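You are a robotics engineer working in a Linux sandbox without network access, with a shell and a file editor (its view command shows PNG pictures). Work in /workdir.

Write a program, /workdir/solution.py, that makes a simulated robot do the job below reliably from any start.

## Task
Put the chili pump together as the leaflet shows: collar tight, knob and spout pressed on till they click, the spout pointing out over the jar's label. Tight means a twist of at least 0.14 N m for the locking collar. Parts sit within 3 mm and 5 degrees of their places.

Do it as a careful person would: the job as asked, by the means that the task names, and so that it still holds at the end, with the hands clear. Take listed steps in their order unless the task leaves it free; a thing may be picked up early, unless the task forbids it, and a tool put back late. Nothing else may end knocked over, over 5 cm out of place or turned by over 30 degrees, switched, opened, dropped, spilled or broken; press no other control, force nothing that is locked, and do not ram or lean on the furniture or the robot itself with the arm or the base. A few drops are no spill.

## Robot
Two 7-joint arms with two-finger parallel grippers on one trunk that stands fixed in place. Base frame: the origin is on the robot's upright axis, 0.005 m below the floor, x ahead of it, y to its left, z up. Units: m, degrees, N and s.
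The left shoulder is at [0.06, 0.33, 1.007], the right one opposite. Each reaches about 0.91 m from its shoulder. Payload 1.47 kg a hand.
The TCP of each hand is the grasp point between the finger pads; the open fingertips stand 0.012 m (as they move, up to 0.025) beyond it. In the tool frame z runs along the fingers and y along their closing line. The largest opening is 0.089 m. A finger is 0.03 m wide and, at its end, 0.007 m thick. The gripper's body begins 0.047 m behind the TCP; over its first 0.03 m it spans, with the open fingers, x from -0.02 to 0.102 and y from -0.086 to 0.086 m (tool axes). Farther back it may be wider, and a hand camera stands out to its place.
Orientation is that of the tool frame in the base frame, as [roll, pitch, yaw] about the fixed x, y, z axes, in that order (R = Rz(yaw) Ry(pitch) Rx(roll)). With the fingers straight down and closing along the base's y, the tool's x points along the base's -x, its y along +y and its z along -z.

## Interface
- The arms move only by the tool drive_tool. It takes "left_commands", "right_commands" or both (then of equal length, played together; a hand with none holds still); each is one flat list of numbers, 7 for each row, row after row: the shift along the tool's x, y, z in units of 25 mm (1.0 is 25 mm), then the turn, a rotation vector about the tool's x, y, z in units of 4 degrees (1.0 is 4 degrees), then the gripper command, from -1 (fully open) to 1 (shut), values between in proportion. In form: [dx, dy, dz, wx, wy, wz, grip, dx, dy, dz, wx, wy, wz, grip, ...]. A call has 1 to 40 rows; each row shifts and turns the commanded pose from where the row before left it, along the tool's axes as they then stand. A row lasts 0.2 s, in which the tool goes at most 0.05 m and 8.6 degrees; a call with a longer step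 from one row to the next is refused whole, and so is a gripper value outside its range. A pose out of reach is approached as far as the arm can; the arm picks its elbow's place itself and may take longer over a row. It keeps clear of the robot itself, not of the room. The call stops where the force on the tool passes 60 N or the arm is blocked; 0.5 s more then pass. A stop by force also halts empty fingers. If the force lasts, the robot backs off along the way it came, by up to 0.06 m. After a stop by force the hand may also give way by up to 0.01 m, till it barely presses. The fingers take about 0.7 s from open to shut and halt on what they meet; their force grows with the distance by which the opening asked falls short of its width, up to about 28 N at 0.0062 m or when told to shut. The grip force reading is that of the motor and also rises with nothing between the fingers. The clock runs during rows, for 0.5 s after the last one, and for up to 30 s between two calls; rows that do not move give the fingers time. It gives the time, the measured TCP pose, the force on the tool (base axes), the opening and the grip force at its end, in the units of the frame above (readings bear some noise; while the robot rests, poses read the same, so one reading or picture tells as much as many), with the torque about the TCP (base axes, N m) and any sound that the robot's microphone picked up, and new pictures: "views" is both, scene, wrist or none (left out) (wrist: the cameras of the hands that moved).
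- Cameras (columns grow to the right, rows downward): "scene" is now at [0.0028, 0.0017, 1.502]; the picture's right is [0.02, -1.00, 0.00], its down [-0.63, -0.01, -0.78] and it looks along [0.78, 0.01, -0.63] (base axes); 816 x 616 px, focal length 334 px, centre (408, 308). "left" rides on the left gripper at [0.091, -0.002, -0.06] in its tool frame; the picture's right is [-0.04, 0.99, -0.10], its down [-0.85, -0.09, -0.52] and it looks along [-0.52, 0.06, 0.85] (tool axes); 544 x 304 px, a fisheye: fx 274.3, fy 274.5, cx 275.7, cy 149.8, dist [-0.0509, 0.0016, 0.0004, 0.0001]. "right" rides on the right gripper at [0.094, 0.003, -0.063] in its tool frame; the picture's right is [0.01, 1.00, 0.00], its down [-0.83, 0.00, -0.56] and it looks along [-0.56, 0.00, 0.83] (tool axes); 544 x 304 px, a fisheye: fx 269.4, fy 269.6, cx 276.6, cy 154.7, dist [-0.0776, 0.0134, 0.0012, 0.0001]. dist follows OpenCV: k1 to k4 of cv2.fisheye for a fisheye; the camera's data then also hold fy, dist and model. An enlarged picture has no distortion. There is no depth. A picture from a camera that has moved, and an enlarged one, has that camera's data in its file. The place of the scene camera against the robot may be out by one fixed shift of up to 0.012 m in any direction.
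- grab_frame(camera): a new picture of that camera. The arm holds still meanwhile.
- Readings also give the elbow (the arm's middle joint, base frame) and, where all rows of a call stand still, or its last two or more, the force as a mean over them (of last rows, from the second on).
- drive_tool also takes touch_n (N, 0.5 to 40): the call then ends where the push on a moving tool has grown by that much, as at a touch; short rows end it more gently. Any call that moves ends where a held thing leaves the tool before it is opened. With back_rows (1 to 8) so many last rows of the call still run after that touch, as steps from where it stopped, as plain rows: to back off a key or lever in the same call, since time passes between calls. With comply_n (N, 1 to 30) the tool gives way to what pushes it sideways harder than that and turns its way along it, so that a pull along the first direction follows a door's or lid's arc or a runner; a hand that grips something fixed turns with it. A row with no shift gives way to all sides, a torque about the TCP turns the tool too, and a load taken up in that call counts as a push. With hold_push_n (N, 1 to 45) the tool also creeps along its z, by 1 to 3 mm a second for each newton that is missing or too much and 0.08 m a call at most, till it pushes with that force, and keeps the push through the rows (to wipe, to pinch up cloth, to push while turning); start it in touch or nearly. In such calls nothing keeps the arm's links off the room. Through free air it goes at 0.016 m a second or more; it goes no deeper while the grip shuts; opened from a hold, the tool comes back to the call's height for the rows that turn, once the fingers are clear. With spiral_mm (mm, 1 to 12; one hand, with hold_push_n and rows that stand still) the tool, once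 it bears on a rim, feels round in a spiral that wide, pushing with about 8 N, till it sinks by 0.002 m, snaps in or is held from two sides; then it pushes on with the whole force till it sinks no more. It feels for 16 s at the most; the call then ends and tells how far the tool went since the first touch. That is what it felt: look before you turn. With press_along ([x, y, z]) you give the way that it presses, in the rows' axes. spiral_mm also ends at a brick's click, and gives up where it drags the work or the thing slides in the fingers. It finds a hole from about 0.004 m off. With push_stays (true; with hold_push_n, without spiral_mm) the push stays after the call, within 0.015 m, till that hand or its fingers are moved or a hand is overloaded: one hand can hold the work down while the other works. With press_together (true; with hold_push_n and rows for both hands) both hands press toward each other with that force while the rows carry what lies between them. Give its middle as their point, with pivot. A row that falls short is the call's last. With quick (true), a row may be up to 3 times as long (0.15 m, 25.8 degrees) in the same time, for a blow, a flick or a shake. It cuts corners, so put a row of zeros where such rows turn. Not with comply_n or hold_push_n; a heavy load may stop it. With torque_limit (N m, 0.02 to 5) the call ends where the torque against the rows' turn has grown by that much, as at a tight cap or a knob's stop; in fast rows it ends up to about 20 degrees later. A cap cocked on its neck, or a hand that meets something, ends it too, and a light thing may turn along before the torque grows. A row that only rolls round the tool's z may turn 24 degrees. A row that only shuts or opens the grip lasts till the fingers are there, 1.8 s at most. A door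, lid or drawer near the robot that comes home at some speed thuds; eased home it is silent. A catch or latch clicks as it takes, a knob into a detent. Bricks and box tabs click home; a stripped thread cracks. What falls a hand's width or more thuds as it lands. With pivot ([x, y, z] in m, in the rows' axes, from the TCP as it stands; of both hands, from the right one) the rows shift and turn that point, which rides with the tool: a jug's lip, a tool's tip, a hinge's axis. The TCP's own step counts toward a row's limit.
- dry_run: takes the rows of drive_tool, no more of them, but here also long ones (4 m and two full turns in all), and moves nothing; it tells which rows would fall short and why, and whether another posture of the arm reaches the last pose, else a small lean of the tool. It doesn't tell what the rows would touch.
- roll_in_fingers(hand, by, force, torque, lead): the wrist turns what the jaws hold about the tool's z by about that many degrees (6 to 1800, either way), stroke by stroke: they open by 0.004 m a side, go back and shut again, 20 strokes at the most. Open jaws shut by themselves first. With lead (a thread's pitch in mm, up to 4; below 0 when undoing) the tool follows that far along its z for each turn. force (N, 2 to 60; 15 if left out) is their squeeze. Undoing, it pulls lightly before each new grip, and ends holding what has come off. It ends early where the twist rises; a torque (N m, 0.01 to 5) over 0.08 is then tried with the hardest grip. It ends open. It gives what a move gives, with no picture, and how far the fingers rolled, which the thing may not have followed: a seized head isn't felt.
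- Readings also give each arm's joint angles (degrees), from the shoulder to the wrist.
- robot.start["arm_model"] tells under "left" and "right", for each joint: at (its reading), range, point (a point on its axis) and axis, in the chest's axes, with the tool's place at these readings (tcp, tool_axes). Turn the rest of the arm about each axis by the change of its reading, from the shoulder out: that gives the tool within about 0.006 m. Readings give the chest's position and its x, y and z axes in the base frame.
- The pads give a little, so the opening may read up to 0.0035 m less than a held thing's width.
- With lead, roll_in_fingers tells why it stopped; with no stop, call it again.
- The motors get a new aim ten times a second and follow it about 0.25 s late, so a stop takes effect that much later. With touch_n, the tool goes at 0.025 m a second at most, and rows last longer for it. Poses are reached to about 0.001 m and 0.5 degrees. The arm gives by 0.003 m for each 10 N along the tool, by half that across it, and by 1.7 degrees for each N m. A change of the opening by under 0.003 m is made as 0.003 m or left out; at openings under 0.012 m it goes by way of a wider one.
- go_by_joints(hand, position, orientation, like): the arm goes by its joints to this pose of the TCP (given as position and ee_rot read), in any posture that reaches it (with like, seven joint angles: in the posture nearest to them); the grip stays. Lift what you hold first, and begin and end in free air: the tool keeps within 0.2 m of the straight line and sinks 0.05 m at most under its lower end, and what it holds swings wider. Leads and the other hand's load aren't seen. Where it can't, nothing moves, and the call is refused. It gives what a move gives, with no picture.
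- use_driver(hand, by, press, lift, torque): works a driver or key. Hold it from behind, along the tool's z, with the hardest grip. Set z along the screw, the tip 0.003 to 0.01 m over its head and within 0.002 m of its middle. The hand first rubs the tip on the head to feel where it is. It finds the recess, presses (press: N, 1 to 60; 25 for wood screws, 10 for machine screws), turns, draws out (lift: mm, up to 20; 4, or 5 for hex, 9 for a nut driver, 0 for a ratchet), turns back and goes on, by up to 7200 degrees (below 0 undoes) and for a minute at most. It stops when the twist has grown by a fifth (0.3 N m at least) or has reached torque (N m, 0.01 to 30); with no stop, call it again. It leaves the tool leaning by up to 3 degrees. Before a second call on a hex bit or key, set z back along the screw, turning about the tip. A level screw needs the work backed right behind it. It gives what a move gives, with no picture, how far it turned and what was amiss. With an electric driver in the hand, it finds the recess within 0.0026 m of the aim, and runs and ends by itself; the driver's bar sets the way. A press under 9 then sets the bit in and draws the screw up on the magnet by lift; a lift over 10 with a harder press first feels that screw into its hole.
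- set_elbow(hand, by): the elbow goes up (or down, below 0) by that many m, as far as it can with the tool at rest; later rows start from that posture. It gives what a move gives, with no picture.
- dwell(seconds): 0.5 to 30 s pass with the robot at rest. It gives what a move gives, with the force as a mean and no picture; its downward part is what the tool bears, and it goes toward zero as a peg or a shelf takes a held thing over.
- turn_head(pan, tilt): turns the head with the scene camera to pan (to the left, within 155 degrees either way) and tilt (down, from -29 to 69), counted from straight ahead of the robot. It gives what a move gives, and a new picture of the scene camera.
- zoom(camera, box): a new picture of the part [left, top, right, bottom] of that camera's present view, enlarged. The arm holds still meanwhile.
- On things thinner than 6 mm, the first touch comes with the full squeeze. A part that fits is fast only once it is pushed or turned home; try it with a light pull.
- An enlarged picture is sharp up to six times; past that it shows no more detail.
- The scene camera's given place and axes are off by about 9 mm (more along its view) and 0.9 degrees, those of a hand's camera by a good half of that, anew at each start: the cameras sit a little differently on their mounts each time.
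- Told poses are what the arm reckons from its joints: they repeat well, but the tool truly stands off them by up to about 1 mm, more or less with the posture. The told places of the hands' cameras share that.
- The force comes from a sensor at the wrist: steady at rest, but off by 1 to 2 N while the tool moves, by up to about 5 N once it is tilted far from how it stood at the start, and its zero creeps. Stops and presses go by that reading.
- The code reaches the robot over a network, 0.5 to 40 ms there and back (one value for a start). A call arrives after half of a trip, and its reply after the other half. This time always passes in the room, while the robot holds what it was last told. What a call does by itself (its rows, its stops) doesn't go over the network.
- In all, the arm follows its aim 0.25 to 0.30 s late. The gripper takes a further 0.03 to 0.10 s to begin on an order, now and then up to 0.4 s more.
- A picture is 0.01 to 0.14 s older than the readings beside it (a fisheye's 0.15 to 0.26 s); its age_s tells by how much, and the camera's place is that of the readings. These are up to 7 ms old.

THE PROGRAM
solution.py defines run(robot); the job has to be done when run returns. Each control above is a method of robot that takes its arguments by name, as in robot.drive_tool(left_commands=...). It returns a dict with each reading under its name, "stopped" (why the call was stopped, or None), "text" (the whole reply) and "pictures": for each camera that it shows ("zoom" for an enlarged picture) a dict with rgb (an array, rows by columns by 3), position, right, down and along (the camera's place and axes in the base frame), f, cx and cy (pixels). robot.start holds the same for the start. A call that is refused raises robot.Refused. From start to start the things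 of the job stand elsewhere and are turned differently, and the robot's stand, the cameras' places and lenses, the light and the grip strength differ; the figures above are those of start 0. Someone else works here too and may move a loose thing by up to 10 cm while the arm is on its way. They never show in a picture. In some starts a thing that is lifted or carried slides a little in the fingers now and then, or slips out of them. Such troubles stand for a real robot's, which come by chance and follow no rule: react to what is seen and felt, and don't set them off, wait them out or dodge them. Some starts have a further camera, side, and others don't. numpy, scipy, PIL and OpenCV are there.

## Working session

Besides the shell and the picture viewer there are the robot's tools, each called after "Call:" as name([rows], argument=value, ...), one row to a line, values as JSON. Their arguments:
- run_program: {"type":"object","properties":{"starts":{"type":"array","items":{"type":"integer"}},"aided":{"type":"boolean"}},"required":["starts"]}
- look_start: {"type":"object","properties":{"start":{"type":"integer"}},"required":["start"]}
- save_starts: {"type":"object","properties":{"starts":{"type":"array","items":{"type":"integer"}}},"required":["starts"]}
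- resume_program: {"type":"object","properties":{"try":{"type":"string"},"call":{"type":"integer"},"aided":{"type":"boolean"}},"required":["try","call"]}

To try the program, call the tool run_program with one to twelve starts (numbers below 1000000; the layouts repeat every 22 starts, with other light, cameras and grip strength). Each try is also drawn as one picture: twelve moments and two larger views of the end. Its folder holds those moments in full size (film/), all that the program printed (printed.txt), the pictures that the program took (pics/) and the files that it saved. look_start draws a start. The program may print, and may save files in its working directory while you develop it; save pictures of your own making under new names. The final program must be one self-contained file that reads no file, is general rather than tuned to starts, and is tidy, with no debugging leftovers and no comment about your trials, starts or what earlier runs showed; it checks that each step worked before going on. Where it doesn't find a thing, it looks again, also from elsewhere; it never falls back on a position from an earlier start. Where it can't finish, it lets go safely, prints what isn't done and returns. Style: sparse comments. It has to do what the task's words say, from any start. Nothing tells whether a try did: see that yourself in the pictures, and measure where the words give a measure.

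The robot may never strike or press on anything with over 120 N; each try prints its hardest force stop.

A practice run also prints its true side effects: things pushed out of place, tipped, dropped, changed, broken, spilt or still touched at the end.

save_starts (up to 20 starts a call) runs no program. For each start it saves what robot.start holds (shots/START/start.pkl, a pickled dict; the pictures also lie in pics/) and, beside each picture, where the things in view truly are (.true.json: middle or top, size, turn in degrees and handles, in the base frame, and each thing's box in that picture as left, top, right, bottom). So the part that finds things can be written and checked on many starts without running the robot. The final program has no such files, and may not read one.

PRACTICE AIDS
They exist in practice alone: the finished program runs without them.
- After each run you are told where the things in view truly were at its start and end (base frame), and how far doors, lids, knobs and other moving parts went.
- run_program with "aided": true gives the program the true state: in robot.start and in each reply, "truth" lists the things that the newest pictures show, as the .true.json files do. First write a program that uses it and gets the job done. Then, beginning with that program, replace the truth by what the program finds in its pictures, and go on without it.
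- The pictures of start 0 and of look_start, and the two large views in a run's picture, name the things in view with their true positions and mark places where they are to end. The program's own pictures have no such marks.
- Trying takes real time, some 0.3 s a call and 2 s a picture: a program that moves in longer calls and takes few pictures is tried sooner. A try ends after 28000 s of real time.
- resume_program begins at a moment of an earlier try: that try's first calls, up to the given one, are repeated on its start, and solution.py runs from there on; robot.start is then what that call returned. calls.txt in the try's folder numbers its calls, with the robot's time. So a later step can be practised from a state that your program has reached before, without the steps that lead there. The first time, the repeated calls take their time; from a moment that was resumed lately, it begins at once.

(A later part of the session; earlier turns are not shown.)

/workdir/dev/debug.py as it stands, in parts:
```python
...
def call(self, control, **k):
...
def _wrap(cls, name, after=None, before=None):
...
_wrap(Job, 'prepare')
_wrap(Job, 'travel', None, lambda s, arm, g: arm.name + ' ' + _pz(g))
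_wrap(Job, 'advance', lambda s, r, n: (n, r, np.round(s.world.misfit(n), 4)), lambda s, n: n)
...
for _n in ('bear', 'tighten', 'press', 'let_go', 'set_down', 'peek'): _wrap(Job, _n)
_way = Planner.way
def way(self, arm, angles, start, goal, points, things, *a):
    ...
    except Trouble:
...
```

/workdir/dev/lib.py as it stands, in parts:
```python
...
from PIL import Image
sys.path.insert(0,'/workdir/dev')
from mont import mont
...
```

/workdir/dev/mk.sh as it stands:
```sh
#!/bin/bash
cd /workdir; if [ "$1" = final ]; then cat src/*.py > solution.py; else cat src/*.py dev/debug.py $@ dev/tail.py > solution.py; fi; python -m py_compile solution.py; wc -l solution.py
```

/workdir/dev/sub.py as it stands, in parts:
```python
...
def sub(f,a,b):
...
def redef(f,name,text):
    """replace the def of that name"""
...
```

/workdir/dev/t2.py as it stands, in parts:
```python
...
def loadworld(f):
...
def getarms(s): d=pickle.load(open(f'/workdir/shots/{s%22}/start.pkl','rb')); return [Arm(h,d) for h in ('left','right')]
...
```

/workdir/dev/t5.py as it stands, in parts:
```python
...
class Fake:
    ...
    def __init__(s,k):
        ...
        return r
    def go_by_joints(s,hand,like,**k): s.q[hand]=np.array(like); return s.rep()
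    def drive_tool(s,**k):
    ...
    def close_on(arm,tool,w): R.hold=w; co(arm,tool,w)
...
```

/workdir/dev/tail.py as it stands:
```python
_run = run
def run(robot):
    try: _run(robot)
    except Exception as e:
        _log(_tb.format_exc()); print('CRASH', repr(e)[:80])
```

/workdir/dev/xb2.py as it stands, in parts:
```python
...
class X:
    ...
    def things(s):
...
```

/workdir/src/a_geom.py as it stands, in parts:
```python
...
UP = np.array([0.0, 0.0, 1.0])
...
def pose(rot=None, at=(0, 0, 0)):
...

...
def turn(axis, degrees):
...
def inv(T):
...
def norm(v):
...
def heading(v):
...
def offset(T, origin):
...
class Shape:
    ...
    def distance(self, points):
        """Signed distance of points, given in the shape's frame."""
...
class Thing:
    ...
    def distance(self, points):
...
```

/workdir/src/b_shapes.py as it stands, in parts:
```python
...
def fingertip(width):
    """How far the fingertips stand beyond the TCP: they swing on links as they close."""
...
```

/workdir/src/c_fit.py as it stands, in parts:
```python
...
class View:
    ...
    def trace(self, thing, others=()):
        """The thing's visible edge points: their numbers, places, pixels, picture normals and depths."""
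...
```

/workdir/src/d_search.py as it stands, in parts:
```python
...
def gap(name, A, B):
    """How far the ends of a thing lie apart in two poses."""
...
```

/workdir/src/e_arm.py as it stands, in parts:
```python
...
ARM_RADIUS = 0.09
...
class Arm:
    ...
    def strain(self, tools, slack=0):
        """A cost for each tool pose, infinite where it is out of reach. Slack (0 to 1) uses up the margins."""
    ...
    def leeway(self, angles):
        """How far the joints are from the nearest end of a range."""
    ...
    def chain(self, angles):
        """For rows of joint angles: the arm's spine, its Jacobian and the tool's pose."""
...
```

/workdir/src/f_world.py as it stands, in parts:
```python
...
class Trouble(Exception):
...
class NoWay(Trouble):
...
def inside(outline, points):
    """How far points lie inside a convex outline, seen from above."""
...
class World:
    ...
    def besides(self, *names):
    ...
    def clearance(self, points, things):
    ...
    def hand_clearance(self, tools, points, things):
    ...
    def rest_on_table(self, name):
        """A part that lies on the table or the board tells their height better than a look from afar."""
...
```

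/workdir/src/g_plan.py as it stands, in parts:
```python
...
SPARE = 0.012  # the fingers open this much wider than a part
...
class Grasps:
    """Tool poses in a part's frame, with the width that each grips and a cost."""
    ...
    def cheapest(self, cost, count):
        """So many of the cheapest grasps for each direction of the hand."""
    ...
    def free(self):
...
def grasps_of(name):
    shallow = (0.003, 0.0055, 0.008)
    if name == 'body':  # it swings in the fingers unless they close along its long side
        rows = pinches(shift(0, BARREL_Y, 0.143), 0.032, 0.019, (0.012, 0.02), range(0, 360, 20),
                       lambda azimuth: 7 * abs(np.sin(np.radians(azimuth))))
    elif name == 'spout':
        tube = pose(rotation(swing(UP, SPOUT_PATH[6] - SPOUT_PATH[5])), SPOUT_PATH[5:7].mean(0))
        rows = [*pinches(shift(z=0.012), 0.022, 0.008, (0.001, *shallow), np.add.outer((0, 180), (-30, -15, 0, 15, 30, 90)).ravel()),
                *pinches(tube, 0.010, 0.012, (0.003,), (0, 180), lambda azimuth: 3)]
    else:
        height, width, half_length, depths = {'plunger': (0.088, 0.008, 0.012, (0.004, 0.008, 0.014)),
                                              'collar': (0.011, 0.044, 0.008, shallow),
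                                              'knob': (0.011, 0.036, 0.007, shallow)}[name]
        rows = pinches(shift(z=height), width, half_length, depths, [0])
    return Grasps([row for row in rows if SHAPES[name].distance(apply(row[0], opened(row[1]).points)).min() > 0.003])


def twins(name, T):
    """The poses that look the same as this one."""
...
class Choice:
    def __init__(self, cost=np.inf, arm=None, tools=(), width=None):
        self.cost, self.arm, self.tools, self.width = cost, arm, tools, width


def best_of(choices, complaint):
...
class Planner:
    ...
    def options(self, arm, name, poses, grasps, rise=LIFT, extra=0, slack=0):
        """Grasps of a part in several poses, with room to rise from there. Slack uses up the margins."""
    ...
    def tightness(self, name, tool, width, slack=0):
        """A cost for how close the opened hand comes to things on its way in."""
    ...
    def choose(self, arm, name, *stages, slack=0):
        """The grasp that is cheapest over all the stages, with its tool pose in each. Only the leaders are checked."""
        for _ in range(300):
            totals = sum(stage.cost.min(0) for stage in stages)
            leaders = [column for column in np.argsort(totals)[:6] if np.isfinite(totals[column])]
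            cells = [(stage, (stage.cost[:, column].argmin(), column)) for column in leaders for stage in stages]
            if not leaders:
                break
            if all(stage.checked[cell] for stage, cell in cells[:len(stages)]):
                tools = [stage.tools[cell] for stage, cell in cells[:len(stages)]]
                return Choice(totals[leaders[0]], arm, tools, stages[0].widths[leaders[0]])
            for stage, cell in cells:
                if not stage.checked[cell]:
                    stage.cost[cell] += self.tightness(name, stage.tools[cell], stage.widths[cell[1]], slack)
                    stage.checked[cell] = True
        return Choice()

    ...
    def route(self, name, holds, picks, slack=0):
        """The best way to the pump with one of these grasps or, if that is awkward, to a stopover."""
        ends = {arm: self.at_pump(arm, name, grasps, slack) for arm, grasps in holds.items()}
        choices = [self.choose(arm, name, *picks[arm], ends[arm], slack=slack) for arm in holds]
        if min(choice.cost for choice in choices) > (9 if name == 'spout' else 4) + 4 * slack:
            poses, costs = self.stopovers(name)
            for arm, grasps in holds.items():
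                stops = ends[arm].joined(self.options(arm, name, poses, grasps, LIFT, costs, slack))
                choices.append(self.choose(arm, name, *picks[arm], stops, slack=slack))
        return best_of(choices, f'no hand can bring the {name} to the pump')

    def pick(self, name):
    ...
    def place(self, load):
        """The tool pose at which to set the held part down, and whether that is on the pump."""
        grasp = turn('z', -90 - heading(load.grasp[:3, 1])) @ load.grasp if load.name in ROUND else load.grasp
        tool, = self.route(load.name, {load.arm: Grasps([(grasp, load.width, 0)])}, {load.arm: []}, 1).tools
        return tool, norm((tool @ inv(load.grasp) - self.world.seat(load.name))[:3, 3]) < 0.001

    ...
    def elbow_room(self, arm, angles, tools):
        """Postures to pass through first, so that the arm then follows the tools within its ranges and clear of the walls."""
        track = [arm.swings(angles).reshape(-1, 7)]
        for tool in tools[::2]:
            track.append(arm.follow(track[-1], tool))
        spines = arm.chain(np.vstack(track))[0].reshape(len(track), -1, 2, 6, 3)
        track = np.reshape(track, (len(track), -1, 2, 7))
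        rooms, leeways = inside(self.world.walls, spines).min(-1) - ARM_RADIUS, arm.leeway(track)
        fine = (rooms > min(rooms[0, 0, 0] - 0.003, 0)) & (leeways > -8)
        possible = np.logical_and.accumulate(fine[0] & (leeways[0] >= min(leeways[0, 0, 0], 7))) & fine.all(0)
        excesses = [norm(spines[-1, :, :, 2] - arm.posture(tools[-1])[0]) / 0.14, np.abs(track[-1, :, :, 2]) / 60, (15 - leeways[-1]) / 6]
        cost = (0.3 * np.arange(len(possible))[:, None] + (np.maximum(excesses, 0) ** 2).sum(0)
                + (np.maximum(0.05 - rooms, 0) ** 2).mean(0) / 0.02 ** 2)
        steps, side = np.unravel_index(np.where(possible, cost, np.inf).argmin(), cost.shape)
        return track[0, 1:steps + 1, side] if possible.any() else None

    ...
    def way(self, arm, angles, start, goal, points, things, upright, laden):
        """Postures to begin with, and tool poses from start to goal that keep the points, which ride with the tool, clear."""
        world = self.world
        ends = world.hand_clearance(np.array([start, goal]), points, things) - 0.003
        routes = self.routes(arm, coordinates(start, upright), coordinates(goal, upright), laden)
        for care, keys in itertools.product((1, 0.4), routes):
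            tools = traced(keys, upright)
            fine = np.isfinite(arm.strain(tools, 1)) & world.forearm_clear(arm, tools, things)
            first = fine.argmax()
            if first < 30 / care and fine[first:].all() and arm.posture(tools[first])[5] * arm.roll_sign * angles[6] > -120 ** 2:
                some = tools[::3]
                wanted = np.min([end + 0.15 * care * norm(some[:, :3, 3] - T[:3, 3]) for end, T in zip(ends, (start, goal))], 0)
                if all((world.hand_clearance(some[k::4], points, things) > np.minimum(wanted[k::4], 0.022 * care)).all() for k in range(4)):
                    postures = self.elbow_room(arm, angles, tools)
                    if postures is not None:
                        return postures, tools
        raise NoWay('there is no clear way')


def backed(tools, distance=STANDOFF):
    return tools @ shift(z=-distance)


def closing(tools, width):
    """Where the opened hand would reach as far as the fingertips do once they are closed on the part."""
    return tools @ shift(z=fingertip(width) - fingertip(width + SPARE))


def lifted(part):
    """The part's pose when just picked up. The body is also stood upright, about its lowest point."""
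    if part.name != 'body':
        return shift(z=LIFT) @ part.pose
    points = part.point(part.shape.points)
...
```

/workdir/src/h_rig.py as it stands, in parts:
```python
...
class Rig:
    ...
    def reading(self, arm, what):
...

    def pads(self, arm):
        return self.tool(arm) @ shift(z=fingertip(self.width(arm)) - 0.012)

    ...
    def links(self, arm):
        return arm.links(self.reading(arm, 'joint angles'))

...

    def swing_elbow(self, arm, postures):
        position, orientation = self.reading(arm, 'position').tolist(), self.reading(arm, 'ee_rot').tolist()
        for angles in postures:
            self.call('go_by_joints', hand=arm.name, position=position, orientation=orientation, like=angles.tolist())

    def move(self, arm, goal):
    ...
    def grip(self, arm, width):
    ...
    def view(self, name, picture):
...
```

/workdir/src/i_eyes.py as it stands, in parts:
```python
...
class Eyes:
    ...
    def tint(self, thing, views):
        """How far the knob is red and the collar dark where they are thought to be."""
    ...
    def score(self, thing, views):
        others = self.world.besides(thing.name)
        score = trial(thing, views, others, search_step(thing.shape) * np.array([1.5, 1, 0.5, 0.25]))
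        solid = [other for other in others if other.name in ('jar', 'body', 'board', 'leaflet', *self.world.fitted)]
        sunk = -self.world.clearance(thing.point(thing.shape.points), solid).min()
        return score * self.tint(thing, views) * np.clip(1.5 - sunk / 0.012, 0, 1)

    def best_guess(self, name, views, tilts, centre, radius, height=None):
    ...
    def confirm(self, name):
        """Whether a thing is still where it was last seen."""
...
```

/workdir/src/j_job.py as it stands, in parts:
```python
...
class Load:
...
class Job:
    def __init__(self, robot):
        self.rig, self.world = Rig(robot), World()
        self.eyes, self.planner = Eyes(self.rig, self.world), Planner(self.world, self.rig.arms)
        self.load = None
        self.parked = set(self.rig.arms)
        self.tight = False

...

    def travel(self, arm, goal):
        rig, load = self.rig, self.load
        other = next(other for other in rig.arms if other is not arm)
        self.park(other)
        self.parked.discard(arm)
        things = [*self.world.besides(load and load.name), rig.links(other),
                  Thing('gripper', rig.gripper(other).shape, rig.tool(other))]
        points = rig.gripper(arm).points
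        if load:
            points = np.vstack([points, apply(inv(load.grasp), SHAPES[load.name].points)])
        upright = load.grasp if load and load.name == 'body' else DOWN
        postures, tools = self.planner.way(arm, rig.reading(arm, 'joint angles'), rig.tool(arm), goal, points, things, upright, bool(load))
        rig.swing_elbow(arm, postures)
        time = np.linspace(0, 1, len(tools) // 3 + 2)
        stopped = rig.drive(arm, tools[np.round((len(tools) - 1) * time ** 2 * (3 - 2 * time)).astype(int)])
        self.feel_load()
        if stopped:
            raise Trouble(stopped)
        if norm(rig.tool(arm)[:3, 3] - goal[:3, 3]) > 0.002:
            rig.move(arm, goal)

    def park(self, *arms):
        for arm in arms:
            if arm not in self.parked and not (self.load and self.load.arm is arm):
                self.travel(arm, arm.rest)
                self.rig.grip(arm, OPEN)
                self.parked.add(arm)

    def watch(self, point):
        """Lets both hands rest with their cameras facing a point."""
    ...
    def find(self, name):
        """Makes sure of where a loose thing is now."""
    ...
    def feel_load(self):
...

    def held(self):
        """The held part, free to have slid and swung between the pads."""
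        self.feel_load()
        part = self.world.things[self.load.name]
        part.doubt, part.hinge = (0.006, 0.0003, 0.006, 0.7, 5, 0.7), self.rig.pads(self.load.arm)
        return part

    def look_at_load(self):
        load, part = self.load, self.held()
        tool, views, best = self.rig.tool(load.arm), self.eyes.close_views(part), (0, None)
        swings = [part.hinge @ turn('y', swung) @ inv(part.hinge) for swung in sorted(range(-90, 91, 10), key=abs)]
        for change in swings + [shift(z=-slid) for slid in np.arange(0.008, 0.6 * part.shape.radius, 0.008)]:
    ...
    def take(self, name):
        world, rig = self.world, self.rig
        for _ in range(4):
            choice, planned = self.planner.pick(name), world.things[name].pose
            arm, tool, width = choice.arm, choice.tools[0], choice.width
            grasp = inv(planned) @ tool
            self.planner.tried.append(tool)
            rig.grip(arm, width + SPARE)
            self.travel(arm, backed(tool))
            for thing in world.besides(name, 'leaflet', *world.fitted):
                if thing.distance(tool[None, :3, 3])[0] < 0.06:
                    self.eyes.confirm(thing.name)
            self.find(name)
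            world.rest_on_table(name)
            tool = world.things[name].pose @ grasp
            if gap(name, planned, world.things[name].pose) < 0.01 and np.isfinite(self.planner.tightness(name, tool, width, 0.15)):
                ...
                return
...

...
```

View /workdir/runs/036_start12/d066_align.jpg

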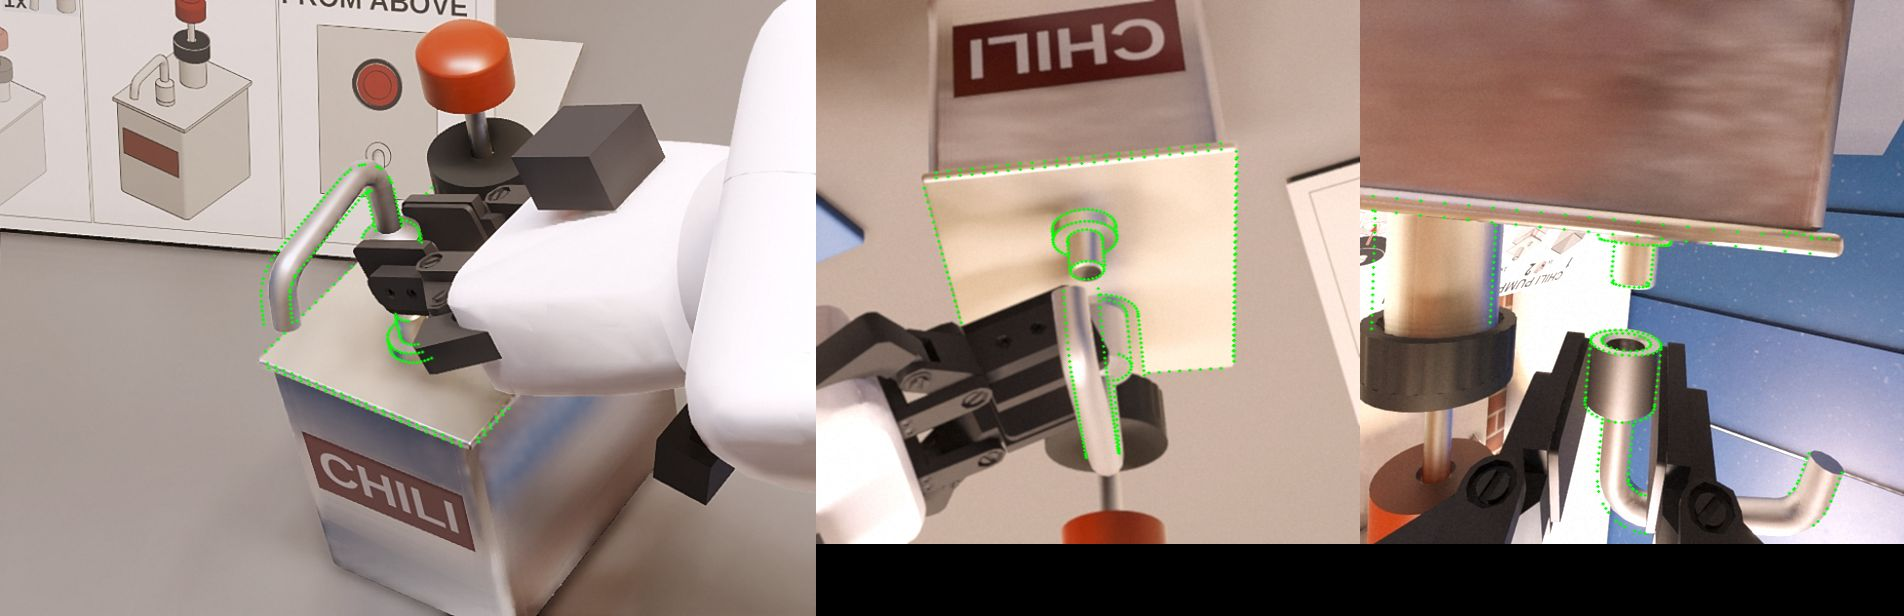

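View /workdir/runs/036_start13/d083_spout.jpg

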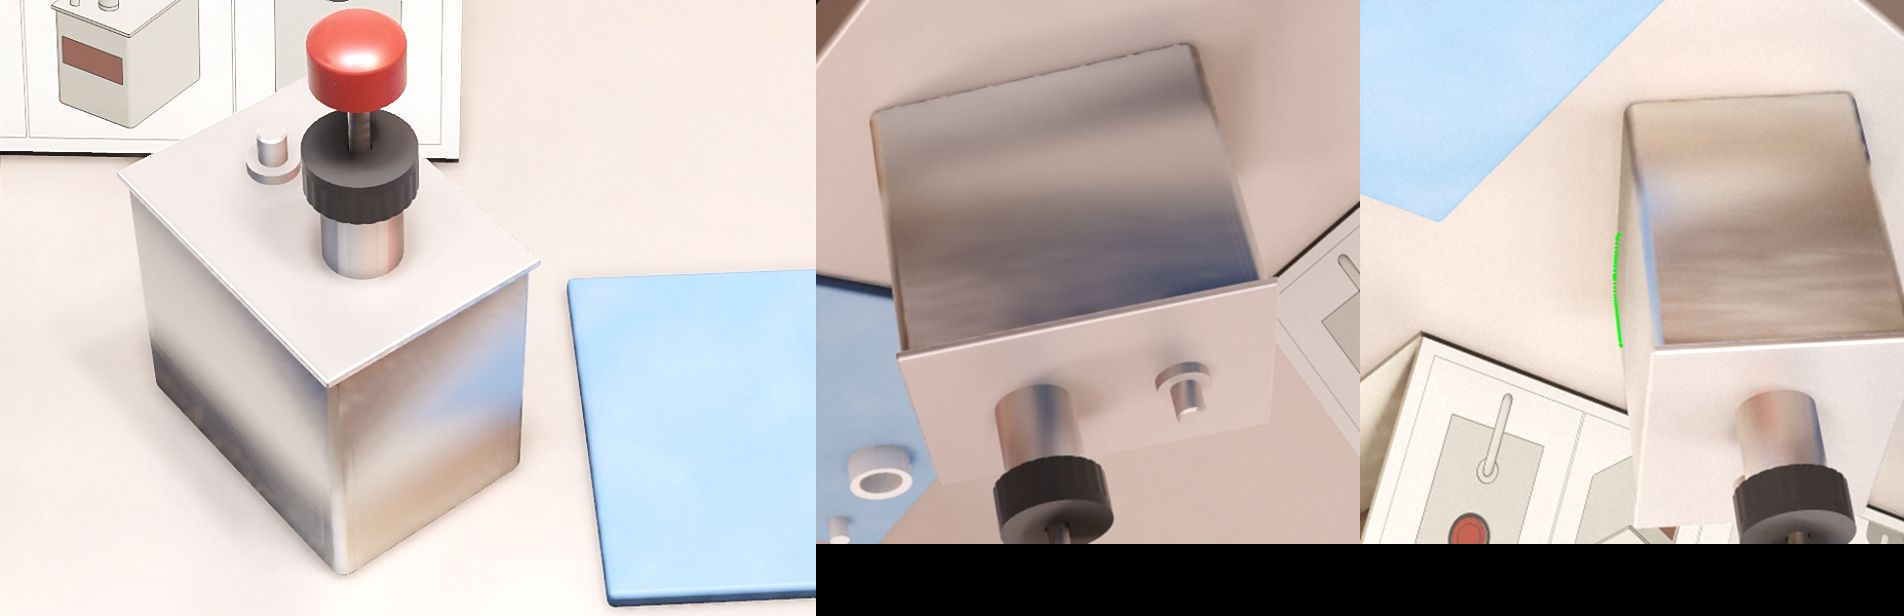

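```bash
cd /workdir; cat > /tmp/e.py <<'E'
import sys; sys.path.insert(0,'/workdir/dev')
from sub import *
sub('i_','''        return score * self.tint(thing, views) * np.clip(1.5 - sunk / 0.012, 0, 1)
''','''        shown = sum(len(view.trace(thing, others)[0]) for view in views) / len(thing.shape.edges)
        return score * self.tint(thing, views) * np.clip(1.5 - sunk / 0.012, 0, 1) * min(shown / 0.45, 1)
''')
redef('j_','held','''
    def held(self):
        """The held part, free to have slid, swung and rolled between the pads."""
        self.feel_load()
        part, pads = self.world.things[self.load.name], self.rig.pads(self.load.arm)
        x, _, z = part.pose[:3, 2] @ pads[:3, :3]
        part.doubt, part.hinge = (0.006, 0.0003, 0.006, 0.7, 5, 4), pads @ turn('y', heading((z, x)))
        if part.name == 'spout':
            part.hinge[:3, 3] += 0.007 * pads[:3, 2]
        return part
''')
sub('j_','''        if part.name == 'spout':
            part.hinge[:3, 3] += 0.007 * pads[:3, 2]
''','')
sub('h_','fingertip(self.width(arm)) - 0.012)','fingertip(self.width(arm)) - 0.01)')
# pick with slack
redef('g_','pick','''
    def pick(self, name, slack=0):
        """How to take a part so that it can be brought on its way; if need be, with less margin."""
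        self.world.rest_on_table(name)
        part, grasps, holds, picks = self.world.things[name], grasps_of(name), {}, {}
        for arm in self.arms:
            cost = self.options(arm, name, twins(name, part.pose), grasps, slack=slack).cost.min(0)
            if name == 'body':
                cost += arm.strain(lifted(part) @ grasps.poses, slack)
            kept = grasps.cheapest(cost, 8)
            holds[arm], picks[arm] = kept.free(), [self.options(arm, name, twins(name, part.pose), kept, slack=slack)]
        choice = self.route(name, holds, picks, slack)
        return self.pick(name, slack + 0.5) if not choice.arm and slack < 1 else best_of([choice], f'no hand can take the {name}')
''')
sub('g_','''        return best_of(choices, f'no hand can bring the {name} to the pump')
''','''        return min(choices, key=lambda choice: choice.cost)
''')
sub('g_','''        tool, = self.route(load.name, {load.arm: Grasps([(grasp, load.width, 0)])}, {load.arm: []}, 1).tools
''','''        choice = self.route(load.name, {load.arm: Grasps([(grasp, load.width, 0)])}, {load.arm: []}, 1)
        tool, = best_of([choice], f'the {load.name} cannot be brought to the pump').tools
''')
sub('g_','''    def __init__(self, cost=np.inf, arm=None, tools=(), width=None):
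        self.cost, self.arm, self.tools, self.width = cost, arm, tools, width
''','''    def __init__(self, cost=np.inf, arm=None, tools=(), width=None, slack=0):
        self.cost, self.arm, self.tools, self.width, self.slack = cost, arm, tools, width, slack
''')
sub('g_','stages[0].widths[leaders[0]])','stages[0].widths[leaders[0]], slack)')
redef('j_','take','''
    def approach(self, arm, tool, width):
        self.rig.grip(arm, width + SPARE)
        self.travel(arm, backed(tool))

    def take(self, name):
        world, rig, planner = self.world, self.rig, self.planner
        for _ in range(4):
            choice, planned = planner.pick(name), world.things[name].pose
            arm, tool, width = choice.arm, choice.tools[0], choice.width
            grasp = inv(planned) @ tool
            planner.tried.append(tool)
            self.approach(arm, tool, width)
            for thing in world.besides(name, 'leaflet', *world.fitted):
                if thing.distance(tool[None, :3, 3])[0] < 0.06:
                    self.eyes.confirm(thing.name)
            self.find(name)
            world.rest_on_table(name)
            seen = world.things[name].pose
            if gap(name, planned, seen) < 0.01 and np.isfinite(planner.tightness(name, seen @ grasp, width, choice.slack + 0.15)):
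                if norm(offset(rig.tool(arm), backed(tool))) > 0.05:  # the hand has made way for a look
                    self.approach(arm, tool, width)
                rig.move(arm, backed(seen @ grasp, 0.035))
                self.close_on(arm, seen @ grasp, width)
                self.load = Load(arm, name, grasp, width)
                return
        raise Trouble(f'the {name} cannot be gripped')
''')
sub('j_','''        rig.grip(arm, width + SPARE)
        self.travel(arm, backed(collar.pose @ grasp))
''','''        self.approach(arm, collar.pose @ grasp, width)
''')
# retreat
sub('g_','(leeways > -8)','(leeways > min(leeways[0, 0, 0] - 0.5, 1))')
sub('g_','''        raise NoWay('there is no clear way')
''','''        raise NoWay('there is no clear way')

    def way_back(self, arm, angles, home, points, things):
        """Postures that lead a cornered arm, by its joints, back to where it rested."""
        world, chance = self.world, np.random.default_rng(0)
        shares = np.linspace(0, 1, 3 * int(np.abs(home - angles).max() / 15) + 7)[:, None]
        for spread in np.linspace(0, 45, 400):
            track = angles + shares * (home - angles) + np.sin(np.pi * shares) * chance.normal(0, spread, 7)
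            spines, _, tools = arm.chain(track)
            rooms = np.c_[world.hand_clearance(tools, points, things), inside(world.walls, spines).min(1) - ARM_RADIUS,
                          world.clearance(spines[:, 2:] - 0.05 * UP, things).min(1), arm.leeway(track) / 200,
                          np.c_[spines[:, 4:, 0], tools[:, 0, 3]].min(1) - arm.shoulder[0] - 0.08]
            if (rooms > np.minimum(rooms[[0, -1]].min(0) - 0.002, 0.03)).all():
                return track[3::3]
        raise NoWay('there is no way back')
''')
redef('h_','swing_elbow','''
    def pass_through(self, arm, postures):
        modelled = arm.chain(np.vstack([self.angles(arm), *postures]))[2]
        for angles, tool in zip(postures, modelled[1:] @ inv(modelled[0]) @ self.tool(arm)):
            orientation = Rotation.from_matrix(tool[:3, :3]).as_euler('xyz', degrees=True)
            self.call('go_by_joints', hand=arm.name, position=tool[:3, 3].tolist(), orientation=orientation.tolist(), like=angles.tolist())
''')
sub('h_','''    def pads(self, arm):''','''    def angles(self, arm):
        return self.reading(arm, 'joint angles')

    def pads(self, arm):''')
sub('h_',"arm.links(self.reading(arm, 'joint angles'))","arm.links(self.angles(arm))")
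sub('j_','''        postures, tools = self.planner.way(arm, rig.reading(arm, 'joint angles'), rig.tool(arm), goal, points, things, upright, bool(load))
        rig.swing_elbow(arm, postures)
''','''        try:
            postures, tools = self.planner.way(arm, rig.angles(arm), rig.tool(arm), goal, points, things, upright, bool(load))
        except NoWay:
            if load or not may_go_back or arm not in self.homes:
                raise
            rig.pass_through(arm, self.planner.way_back(arm, rig.angles(arm), self.homes[arm], points, things))
            return self.travel(arm, goal, False)
        rig.pass_through(arm, postures)
''')
sub('j_','def travel(self, arm, goal):','def travel(self, arm, goal, may_go_back=True):')
sub('j_','''                self.parked.add(arm)
''','''                self.parked.add(arm)
                self.homes[arm] = self.rig.angles(arm)
''')
sub('j_','''        self.parked = set(self.rig.arms)
''','''        self.parked, self.homes = set(self.rig.arms), {}
''')
sub('/workdir/dev/debug.py',"lambda s, arm, g: arm.name","lambda s, arm, g, *a: arm.name")
sub('/workdir/dev/debug.py',"_way = Planner.way","_wrap(Planner, 'way_back')\n_way = Planner.way")
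sub('/workdir/dev/t5.py',"s.q[hand]=np.array(like); return","s.q[hand]=np.array(like); s.T[hand]=s.arms[hand].chain(s.q[hand][None])[2][0]; return")
E
python /tmp/e.py; cd dev; cat > y2.py <<'E'
from t2 import *
for d,k in (('036_start8','063'),('036_start7','072')):
    s=int(d.split('start')[-1]); W=loadworld(f'../runs/{d}/w{k}_way.pkl'); n,angles,start,goal,points,names,a=pickle.load(open(f'../runs/{d}/y{k}.pkl','rb'))
    arm=getarms(s)[n=='right']; home=loadworld(sorted(glob.glob(f'../runs/{d}/w*pick.pkl'))[0]).w['angles'][n=='right']; t0=time.time()
    tr=Planner(W,[arm]).way_back(arm,angles,home,points,[W.things[k] for k in names if k in W.things]); print(time.time()-t0,angles); print(np.c_[tr.round(),arm.chain(tr)[2][:,:3,3].round(2)])
W=loadworld('../runs/036_start6/w056_pick.pkl'); t0=time.time(); c=Planner(W,getarms(6)).pick('spout'); print(c.cost,c.slack,c.width,time.time()-t0)
E
python y2.py
```

```text
1.351797342300415 [-113.2  -88.    74.6  168.4  -45.8  -86.   -86.8]
[[-107.    -82.     70.    169.    -45.    -73.    -81.      0.46    0.44    0.97]
 [-101.    -77.     65.    169.    -45.    -60.    -76.      0.46    0.46    1.  ]
 [ -94.    -71.     59.    169.    -44.    -48.    -71.      0.46    0.47    1.03]
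 [ -86.    -65.     54.    167.    -42.    -35.    -67.      0.46    0.49    1.05]
 [ -78.    -59.     48.    164.    -40.    -22.    -64.      0.46    0.5     1.08]
 [ -69.    -52.     41.    160.    -37.     -9.    -62.      0.47    0.5     1.09]
 [ -58.    -45.     34.    154.    -34.      5.    -61.      0.48    0.5     1.11]
 [ -47.    -38.     27.    147.    -29.     18.    -61.      0.49    0.5     1.11]
 [ -35.    -30.     19.    138.    -24.     31.    -62.      0.51    0.48    1.11]
 [ -21.    -22.     11.    128.    -19.     45.    -64.      0.52    0.45    1.11]
 [  -8.    -14.      3.    117.    -13.     58.    -67.      0.54    0.41    1.1 ]
 [   7.     -6.     -6.    105.     -6.     72.    -70.      0.55    0.35    1.1 ]
 [  21.      2.    -15.     93.      0.     85.    -73.      0.54    0.27    1.1 ]]
0.11345434188842773 [-92.2 -83.9  65.4 114.6  91.6 115.3 175.3]
[[-79.   -78.    56.   117.    83.   111.   166.     0.46   0.07   1.03]
 [-66.   -72.    47.   120.    74.   107.   156.     0.41   0.06   1.1 ]
 [-54.   -67.    38.   123.    65.   102.   146.     0.37   0.09   1.15]
 [-43.   -62.    28.   126.    55.    98.   136.     0.34   0.14   1.18]
 [-32.   -58.    17.   129.    45.    93.   126.     0.33   0.2    1.19]
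 [-23.   -54.     6.   132.    34.    88.   115.     0.33   0.27   1.18]
 [-13.   -50.    -6.   134.    23.    83.   104.     0.34   0.33   1.15]]
9.346451943882613 0.5 0.022 29.862655639648438
```

```bash
cd /workdir; cat > /tmp/e.py <<'E'
import sys; sys.path.insert(0,'/workdir/dev')
from sub import *
sub('g_','(0.003,), (0, 180), lambda','(0.003,), (-9, 9, 171, 189), lambda')
E
python /tmp/e.py; cd dev; python y2.py | tail -1; time python t5.py 2>&1 | cut -c1-220
```

```text
8.874511891530508 0 0.01 17.12928032875061
 0 |bo l10@-91 >10@116 |pl l20@-30 >20@-18 |co l10@-15 >10@-18 l-165 |kn r30@75 >30@41 |sp r10@57 [0.64 0.01] l29@30 >70@-64 37s
 1 |bo l20@-86 >20@-26 |pl l20@-30 >20@-11 |co l0@-54 >0@141 l-165 |kn l8@-19 >10@-11 |sp r3@-5 [0.64 0.01] l29@30 >70@-26 34s
 2 |bo l10@72 >10@-62 |pl l30@-15 >30@5 |co l10@-15 >10@-10 l-165 |kn l10@-0 >10@-10 |sp r8@73 [ 0.65 -0.38] r31@-105 [ 0.7  -0.41] TOP r9@90 [ 0.69 -0.03] l29@15 >70@-40 73s
 3 |bo r10@67 >10@100 |pl r10@-0 >10@25 |co r0@-81 >0@-145 l-165 |kn r0@-94 >0@-145 |sp r6@66 [ 0.61 -0.16] l29@0 >70@-80 44s
 4 |bo l40@26 >40@-43 |pl r30@-30 >30@32 |co r30@-30 >30@32 l-165 |kn r30@60 >30@32 |sp r22@81 [ 0.72 -0.06] l29@0 >70@-43 29s
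 5 |bo l20@-86 >20@31 |pl l20@-30 >20@-8 |co l0@-106 >0@15 l-165 |kn l20@-60 >20@-8 |sp r30@78 [ 0.65 -0.42] TOP r1@-75 [ 0.58 -0.42] r29@-150 >70@-8 62s
 6 |bo l10@-73 >10@28 |pl l20@-30 >20@-18 |co r30@60 >30@42 l-165 |kn l0@-106 >0@132 |sp r16@82 [ 0.69 -0.42] r29@-75 >70@27 33s
 7 |bo l10@-74 >10@46 |pl r20@45 >20@31 |co r10@31 >30@15 l-165 |kn l20@-45 >20@-15 |sp r15@105 [ 0.66 -0.43] r49@-90 >50@45 38s
 8 |bo l0@27 >0@-120 |pl l0@-96 >0@-120 |co l6@17 >20@31 l-165 |kn l0@-97 >0@-120 |sp l39@-89 >60@17 25s
 9 |bo l20@-55 [0.79 0.37] l20@75 >20@-60 |pl l30@-30 >30@-30 |co l20@-30 >20@-15 l-105 |kn l20@-30 >20@-15 |sp r1@152 [ 0.67 -0.43] r31@-105 [ 0.71 -0.45] TOP r1@-75 [ 0.68 -0.1 ] l29@-75 >70@-60 66s
10 |bo l20@-26 >20@66 |pl l30@-30 >30@-39 |co l0@-102 >0@116 l-165 |kn l20@-30 >20@-9 |sp r10@130 [ 0.66 -0.43] r31@-105 [ 0.67 -0.31] TOP r29@-120 >70@66 48s
11 |bo r20@95 >20@-35 |pl r10@-15 >10@36 |co l10@-15 >10@-25 l-165 |kn r10@60 >10@36 |sp r2@-46 [ 0.72 -0.14] r49@75 >50@126 38s
12 |bo l10@-97 >10@64 |pl l20@-30 >20@-12 |co l10@-45 >10@-12 l-165 |kn l28@-15 >30@3 |sp r2@-66 [ 0.71 -0.32] r29@-75 >70@63 31s
13 |bo r0@-5 >0@-97 |pl r10@15 >10@36 |co r0@90 >0@-97 l-165 |kn r0@102 >0@-97 |sp r16@78 [ 0.61 -0.09] l29@30 >70@-53 41s
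14 |bo l20@-96 >20@-28 |pl l20@-30 >20@-13 |co l10@-75 >10@-13 l-105 |kn l20@-15 >20@-13 |sp r2@72 [0.62 0.04] l29@60 >70@-28 27s
15 |bo r21@10 >20@82 |pl r10@0 >10@38 |co r10@-45 >10@38 l-165 |kn r10@60 >10@38 |sp r8@50 [ 0.73 -0.17] l49@-0 >50@-98 30s
16 |bo l20@-72 >20@-110 |pl r20@15 >20@41 |co r20@-45 >20@41 l-165 |kn r20@45 >20@41 |sp r31@-15 [ 0.64 -0.09] r21@-75 [ 0.75 -0.35] TOP r15@-10 [ 0.77 -0.39] r29@-60 >70@70 73s
17 |bo l0@-33 >0@174 |pl l0@-106 >0@174 |co l0@-112 >0@174 l-165 |kn l0@-96 >0@174 |sp l17@56 [0.63 0.48] l49@-45 >50@-89 37s
18 |bo r24@40 [ 0.69 -0.37] r40@85 >40@67 |pl l30@-30 >30@-48 |co r30@-30 >30@42 l-165 |kn l10@-15 >10@-17 |sp r21@24 [ 0.67 -0.01] l29@30 >70@-93 50s
19 |bo l10@-2 [0.67 0.36] l10@-90 >10@28 |pl l20@-45 >20@-18 |co l10@-45 >10@-18 l-165 |kn l10@-90 >10@-18 |sp r33@24 [ 0.69 -0.3 ] TOP r49@-90 >50@27 67s
21 |bo l10@47 >10@-21 |pl l10@-30 >10@-21 |co l0@-100 >0@110 l-165 |kn r30@60 >30@39 |sp l39@-72 >60@-22 15s
real	7m49.500s
user	13m23.914s
sys	0m43.480s
```

```bash
cd /workdir; dev/mk.sh
```

```text
2172 solution.py
```

Call:
run_program(starts=[17,19,20,21,6,7,12,30,35,24,31,38], aided=true)

```text
start 17: the program ran to its end; ended at 618 s after 544 calls; force stops 0; side effects: none; picture: runs/037_start17/film.png
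truly, at the start (base frame, m): pump jar middle [0.659, 0.332, 0.799], turned 90.0 degrees; pump body middle [0.614, 0.148, 0.827], turned 148.0 degrees; pump plunger middle [0.664, 0.082, 0.796], turned -83.0 degrees; locking collar middle [0.529, 0.085, 0.756], turned 118.0 degrees; plunger knob middle [0.731, 0.161, 0.748], turned 10.0 degrees; pump spout middle [0.635, 0.003, 0.754], turned 17.0 degrees; pump parts board middle [0.617, 0.094, 0.753], turned -81.0 degrees; pump leaflet middle [0.807, 0.58, 0.869], turned -74.0 degrees
truly, at the end (base frame, m): pump jar middle [0.672, 0.331, 0.799], turned 90.0 degrees; pump body middle [0.673, 0.331, 0.834], turned 90.0 degrees; pump plunger middle [0.648, 0.331, 0.915], turned -70.0 degrees; locking collar middle [0.648, 0.331, 0.911], turned 153.0 degrees; plunger knob middle [0.648, 0.331, 0.965], turned 8.0 degrees; pump spout middle [0.738, 0.33, 0.902], turned 90.0 degrees
The pump is put together.

start 19: the program ran to its end; ended at 882 s after 325 calls; force stops 0; side effects: none; picture: runs/037_start19/film.png
truly, at the start (base frame, m): pump jar middle [0.718, 0.147, 0.808], turned 26.0 degrees; pump body middle [0.625, -0.068, 0.836], turned 177.0 degrees; pump plunger middle [0.639, -0.166, 0.805], turned 109.0 degrees; locking collar middle [0.528, -0.148, 0.765], turned 165.0 degrees; plunger knob middle [0.571, -0.19, 0.767], turned -74.0 degrees; pump spout middle [0.702, -0.207, 0.754], turned 18.0 degrees
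truly, at the end (base frame, m): pump jar middle [0.717, 0.147, 0.808], turned 26.0 degrees; pump body middle [0.683, 0.13, 0.879], turned 6.0 degrees; pump plunger middle [0.639, -0.166, 0.805], turned 109.0 degrees; locking collar middle [0.528, -0.148, 0.765], turned 165.0 degrees; plunger knob middle [0.571, -0.19, 0.767], turned -74.0 degrees; pump spout middle [0.702, -0.207, 0.754], turned 18.0 degrees
Stopped: no hand can take the body.
Not done: body, plunger, collar, knob, spout.

start 20: the program ran to its end; ended at 794 s after 603 calls; force stops 0; side effects: none; picture: runs/037_start20/film.png
truly, at the start (base frame, m): pump jar middle [0.638, 0.058, 0.804], turned 57.0 degrees; pump body middle [0.715, -0.119, 0.833], turned 81.0 degrees; pump plunger middle [0.727, -0.225, 0.802], turned 16.0 degrees; locking collar middle [0.615, -0.201, 0.761], turned -39.0 degrees; plunger knob middle [0.582, -0.281, 0.763], turned 29.0 degrees; pump spout middle [0.759, -0.347, 0.755], turned -91.0 degrees; pump parts board middle [0.688, -0.195, 0.759], turned -102.0 degrees
truly, at the end (base frame, m): pump jar middle [0.638, 0.058, 0.804], turned 57.0 degrees; pump body middle [0.639, 0.058, 0.84], turned 57.0 degrees; pump plunger middle [0.618, 0.072, 0.921], turned 28.0 degrees; locking collar middle [0.618, 0.071, 0.916], turned -38.0 degrees; plunger knob middle [0.618, 0.072, 0.97], turned 4.0 degrees; pump spout middle [0.693, 0.023, 0.907], turned 58.0 degrees
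The pump is put together.

start 21: the program ran to its end; ended at 584 s after 497 calls; force stops 0; side effects: none; picture: runs/037_start21/film.png
truly, at the start (base frame, m): pump jar middle [0.64, 0.215, 0.804], turned 158.0 degrees; pump body middle [0.632, 0.038, 0.832], turned -133.0 degrees; pump plunger middle [0.67, -0.069, 0.801], turned -78.0 degrees; locking collar middle [0.57, -0.038, 0.761], turned 44.0 degrees; plunger knob middle [0.692, -0.13, 0.763], turned 62.0 degrees; pump spout middle [0.614, -0.248, 0.75], turned 115.0 degrees
truly, at the end (base frame, m): pump jar middle [0.639, 0.216, 0.804], turned 157.0 degrees; pump body middle [0.64, 0.215, 0.839], turned 157.0 degrees; pump plunger middle [0.63, 0.192, 0.92], turned -71.0 degrees; locking collar middle [0.63, 0.192, 0.916], turned 97.0 degrees; plunger knob middle [0.63, 0.192, 0.97], turned 38.0 degrees; pump spout middle [0.665, 0.275, 0.907], turned 157.0 degrees
The pump is put together.

start 6: the program ran to its end; ended at 842 s after 651 calls; force stops 0; side effects: none; picture: runs/037_start6/film.png
truly, at the start (base frame, m): pump jar middle [0.659, 0.2, 0.801], turned -153.0 degrees; pump body middle [0.646, -0.005, 0.829], turned 105.0 degrees; pump plunger middle [0.695, -0.071, 0.798], turned 125.0 degrees; locking collar middle [0.73, -0.124, 0.758], turned 29.0 degrees; plunger knob middle [0.523, -0.188, 0.75], turned 76.0 degrees; pump spout middle [0.649, -0.153, 0.757], turned -33.0 degrees; pump parts board middle [0.65, -0.05, 0.756], turned -91.0 degrees
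truly, at the end (base frame, m): pump jar middle [0.668, 0.196, 0.801], turned -155.0 degrees; pump body middle [0.669, 0.196, 0.836], turned -155.0 degrees; pump plunger middle [0.679, 0.173, 0.917], turned 128.0 degrees; locking collar middle [0.679, 0.174, 0.913], turned 10.0 degrees; plunger knob middle [0.679, 0.173, 0.967], turned 105.0 degrees; pump spout middle [0.642, 0.255, 0.904], turned -156.0 degrees
The pump is put together.

start 7: the program ran to its end; ended at 708 s after 570 calls; force stops 0; side effects: none; picture: runs/037_start7/film.png
truly, at the start (base frame, m): pump jar middle [0.638, 0.122, 0.805], turned -135.0 degrees; pump body middle [0.616, -0.068, 0.833], turned 103.0 degrees; pump plunger middle [0.684, -0.142, 0.802], turned 7.0 degrees; locking collar middle [0.738, -0.136, 0.759], turned -7.0 degrees; plunger knob middle [0.601, -0.193, 0.764], turned -100.0 degrees; pump spout middle [0.731, -0.228, 0.754], turned -10.0 degrees; pump parts board middle [0.636, -0.129, 0.76], turned -81.0 degrees
truly, at the end (base frame, m): pump jar middle [0.645, 0.131, 0.805], turned -141.0 degrees; pump body middle [0.645, 0.132, 0.84], turned -141.0 degrees; pump plunger middle [0.66, 0.113, 0.921], turned 45.0 degrees; locking collar middle [0.66, 0.113, 0.917], turned 7.0 degrees; plunger knob middle [0.66, 0.113, 0.971], turned -75.0 degrees; pump spout middle [0.603, 0.182, 0.908], turned -140.0 degrees
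The pump is put together.

start 12: the program ran to its end; ended at 645 s after 537 calls; force stops 0; side effects: none; picture: runs/037_start12/film.png
truly, at the start (base frame, m): pump jar middle [0.653, 0.182, 0.808], turned -117.0 degrees; pump body middle [0.616, -0.024, 0.837], turned 81.0 degrees; pump plunger middle [0.671, -0.123, 0.806], turned 18.0 degrees; locking collar middle [0.59, -0.161, 0.765], turned -81.0 degrees; plunger knob middle [0.74, -0.09, 0.757], turned -1.0 degrees; pump spout middle [0.749, -0.233, 0.754], turned -7.0 degrees; pump parts board middle [0.627, -0.102, 0.763], turned -91.0 degrees
truly, at the end (base frame, m): pump jar middle [0.656, 0.182, 0.808], turned -117.0 degrees; pump body middle [0.656, 0.182, 0.844], turned -116.0 degrees; pump plunger middle [0.678, 0.171, 0.925], turned 38.0 degrees; locking collar middle [0.678, 0.171, 0.92], turned -46.0 degrees; plunger knob middle [0.678, 0.171, 0.974], turned 142.0 degrees; pump spout middle [0.597, 0.21, 0.911], turned -115.0 degrees
The pump is put together.

start 30: the program ran to its end; ended at 542 s after 542 calls; force stops 0; side effects: chili spout is still touched; picture: runs/037_start30/film.png
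truly, at the start (base frame, m): pump jar middle [0.527, 0.41, 0.807], turned -163.0 degrees; pump body middle [0.571, 0.249, 0.836], turned -74.0 degrees; pump plunger middle [0.645, 0.158, 0.805], turned -151.0 degrees; locking collar middle [0.722, 0.125, 0.759], turned 45.0 degrees; plunger knob middle [0.626, 0.104, 0.766], turned -1.0 degrees; pump spout middle [0.695, 0.028, 0.753], turned 98.0 degrees; pump leaflet middle [0.753, 0.601, 0.877], turned -93.0 degrees
truly, at the end (base frame, m): pump jar middle [0.525, 0.409, 0.807], turned -165.0 degrees; pump body middle [0.526, 0.408, 0.843], turned -165.0 degrees; pump plunger middle [0.532, 0.384, 0.924], turned -136.0 degrees; locking collar middle [0.532, 0.384, 0.919], turned 65.0 degrees; plunger knob middle [0.532, 0.384, 0.973], turned 24.0 degrees; pump spout middle [0.473, 0.47, 0.957], turned -166.0 degrees; pump leaflet middle [0.753, 0.601, 0.877], turned -93.0 degrees; pump parts board middle [0.597, 0.167, 0.762], turned -76.0 degrees
Stopped: go_by_joints was refused: it found no way there; nothing moved.
Not done: spout.

start 35: the program ran to its end; ended at 712 s after 555 calls; force stops 0; side effects: none; picture: runs/037_start35/film.png
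truly, at the start (base frame, m): pump jar middle [0.614, 0.053, 0.797], turned 127.0 degrees; pump body middle [0.605, -0.096, 0.825], turned -87.0 degrees; pump plunger middle [0.659, -0.197, 0.794], turned 169.0 degrees; locking collar middle [0.705, -0.225, 0.754], turned -155.0 degrees; plunger knob middle [0.602, -0.188, 0.756], turned -48.0 degrees; pump spout middle [0.581, -0.355, 0.743], turned 170.0 degrees; pump parts board middle [0.613, -0.18, 0.752], turned -86.0 degrees
truly, at the end (base frame, m): pump jar middle [0.614, 0.053, 0.797], turned 127.0 degrees; pump body middle [0.614, 0.053, 0.832], turned 126.0 degrees; pump plunger middle [0.594, 0.038, 0.913], turned -177.0 degrees; locking collar middle [0.594, 0.038, 0.909], turned -83.0 degrees; plunger knob middle [0.594, 0.038, 0.963], turned -57.0 degrees; pump spout middle [0.666, 0.091, 0.9], turned 126.0 degrees
The pump is put together.

start 24: the program ran to its end; ended at 1041 s after 735 calls; force stops 0; side effects: chili spout on the floor; picture: runs/037_start24/film.png
truly, at the start (base frame, m): pump jar middle [0.688, 0.164, 0.808], turned -40.0 degrees; pump body middle [0.66, 0.007, 0.837], turned 94.0 degrees; pump plunger middle [0.718, -0.089, 0.806], turned 130.0 degrees; locking collar middle [0.628, -0.095, 0.765], turned 15.0 degrees; plunger knob middle [0.553, -0.006, 0.757], turned 130.0 degrees; pump spout middle [0.705, -0.184, 0.764], turned -92.0 degrees
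truly, at the end (base frame, m): pump jar middle [0.688, 0.164, 0.808], turned -40.0 degrees; pump body middle [0.689, 0.164, 0.844], turned -40.0 degrees; pump plunger middle [0.705, 0.183, 0.925], turned 147.0 degrees; locking collar middle [0.705, 0.183, 0.92], turned 37.0 degrees; plunger knob middle [0.705, 0.183, 0.974], turned 126.0 degrees; pump spout middle [0.354, -0.083, 0.014], turned 11.0 degrees
Stopped: no hand can take the spout.
Not done: spout.

start 31: the program ran to its end; ended at 916 s after 697 calls; force stops 0; side effects: none; picture: runs/037_start31/film.png
truly, at the start (base frame, m): pump jar middle [0.727, 0.158, 0.797], turned -60.0 degrees; pump body middle [0.702, -0.05, 0.826], turned 84.0 degrees; pump plunger middle [0.746, -0.142, 0.795], turned 91.0 degrees; locking collar middle [0.657, -0.154, 0.754], turned -63.0 degrees; plunger knob middle [0.58, -0.232, 0.746], turned -54.0 degrees; pump spout middle [0.694, -0.306, 0.743], turned -153.0 degrees; pump parts board middle [0.704, -0.116, 0.752], turned -98.0 degrees
truly, at the end (base frame, m): pump jar middle [0.748, 0.147, 0.797], turned -69.0 degrees; pump body middle [0.748, 0.147, 0.833], turned -69.0 degrees; pump plunger middle [0.772, 0.155, 0.914], turned 91.0 degrees; locking collar middle [0.772, 0.155, 0.909], turned -99.0 degrees; plunger knob middle [0.772, 0.155, 0.963], turned -88.0 degrees; pump spout middle [0.687, 0.124, 0.9], turned -70.0 degrees
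The pump is put together.

start 38: the program ran to its end; ended at 766 s after 579 calls; force stops 0; side effects: none; picture: runs/037_start38/film.png
truly, at the start (base frame, m): pump jar middle [0.658, 0.128, 0.804], turned 70.0 degrees; pump body middle [0.664, -0.09, 0.832], turned 108.0 degrees; pump plunger middle [0.755, -0.165, 0.801], turned 8.0 degrees; locking collar middle [0.64, -0.242, 0.761], turned -79.0 degrees; plunger knob middle [0.729, -0.212, 0.763], turned 64.0 degrees; pump spout middle [0.833, -0.253, 0.755], turned -28.0 degrees; pump parts board middle [0.706, -0.161, 0.759], turned -71.0 degrees
truly, at the end (base frame, m): pump jar middle [0.663, 0.127, 0.804], turned 64.0 degrees; pump body middle [0.662, 0.127, 0.839], turned 63.0 degrees; pump plunger middle [0.64, 0.138, 0.92], turned 24.0 degrees; locking collar middle [0.64, 0.138, 0.916], turned 0.0 degrees; plunger knob middle [0.64, 0.138, 0.97], turned 50.0 degrees; pump spout middle [0.72, 0.098, 0.907], turned 63.0 degrees
The pump is put together.
```

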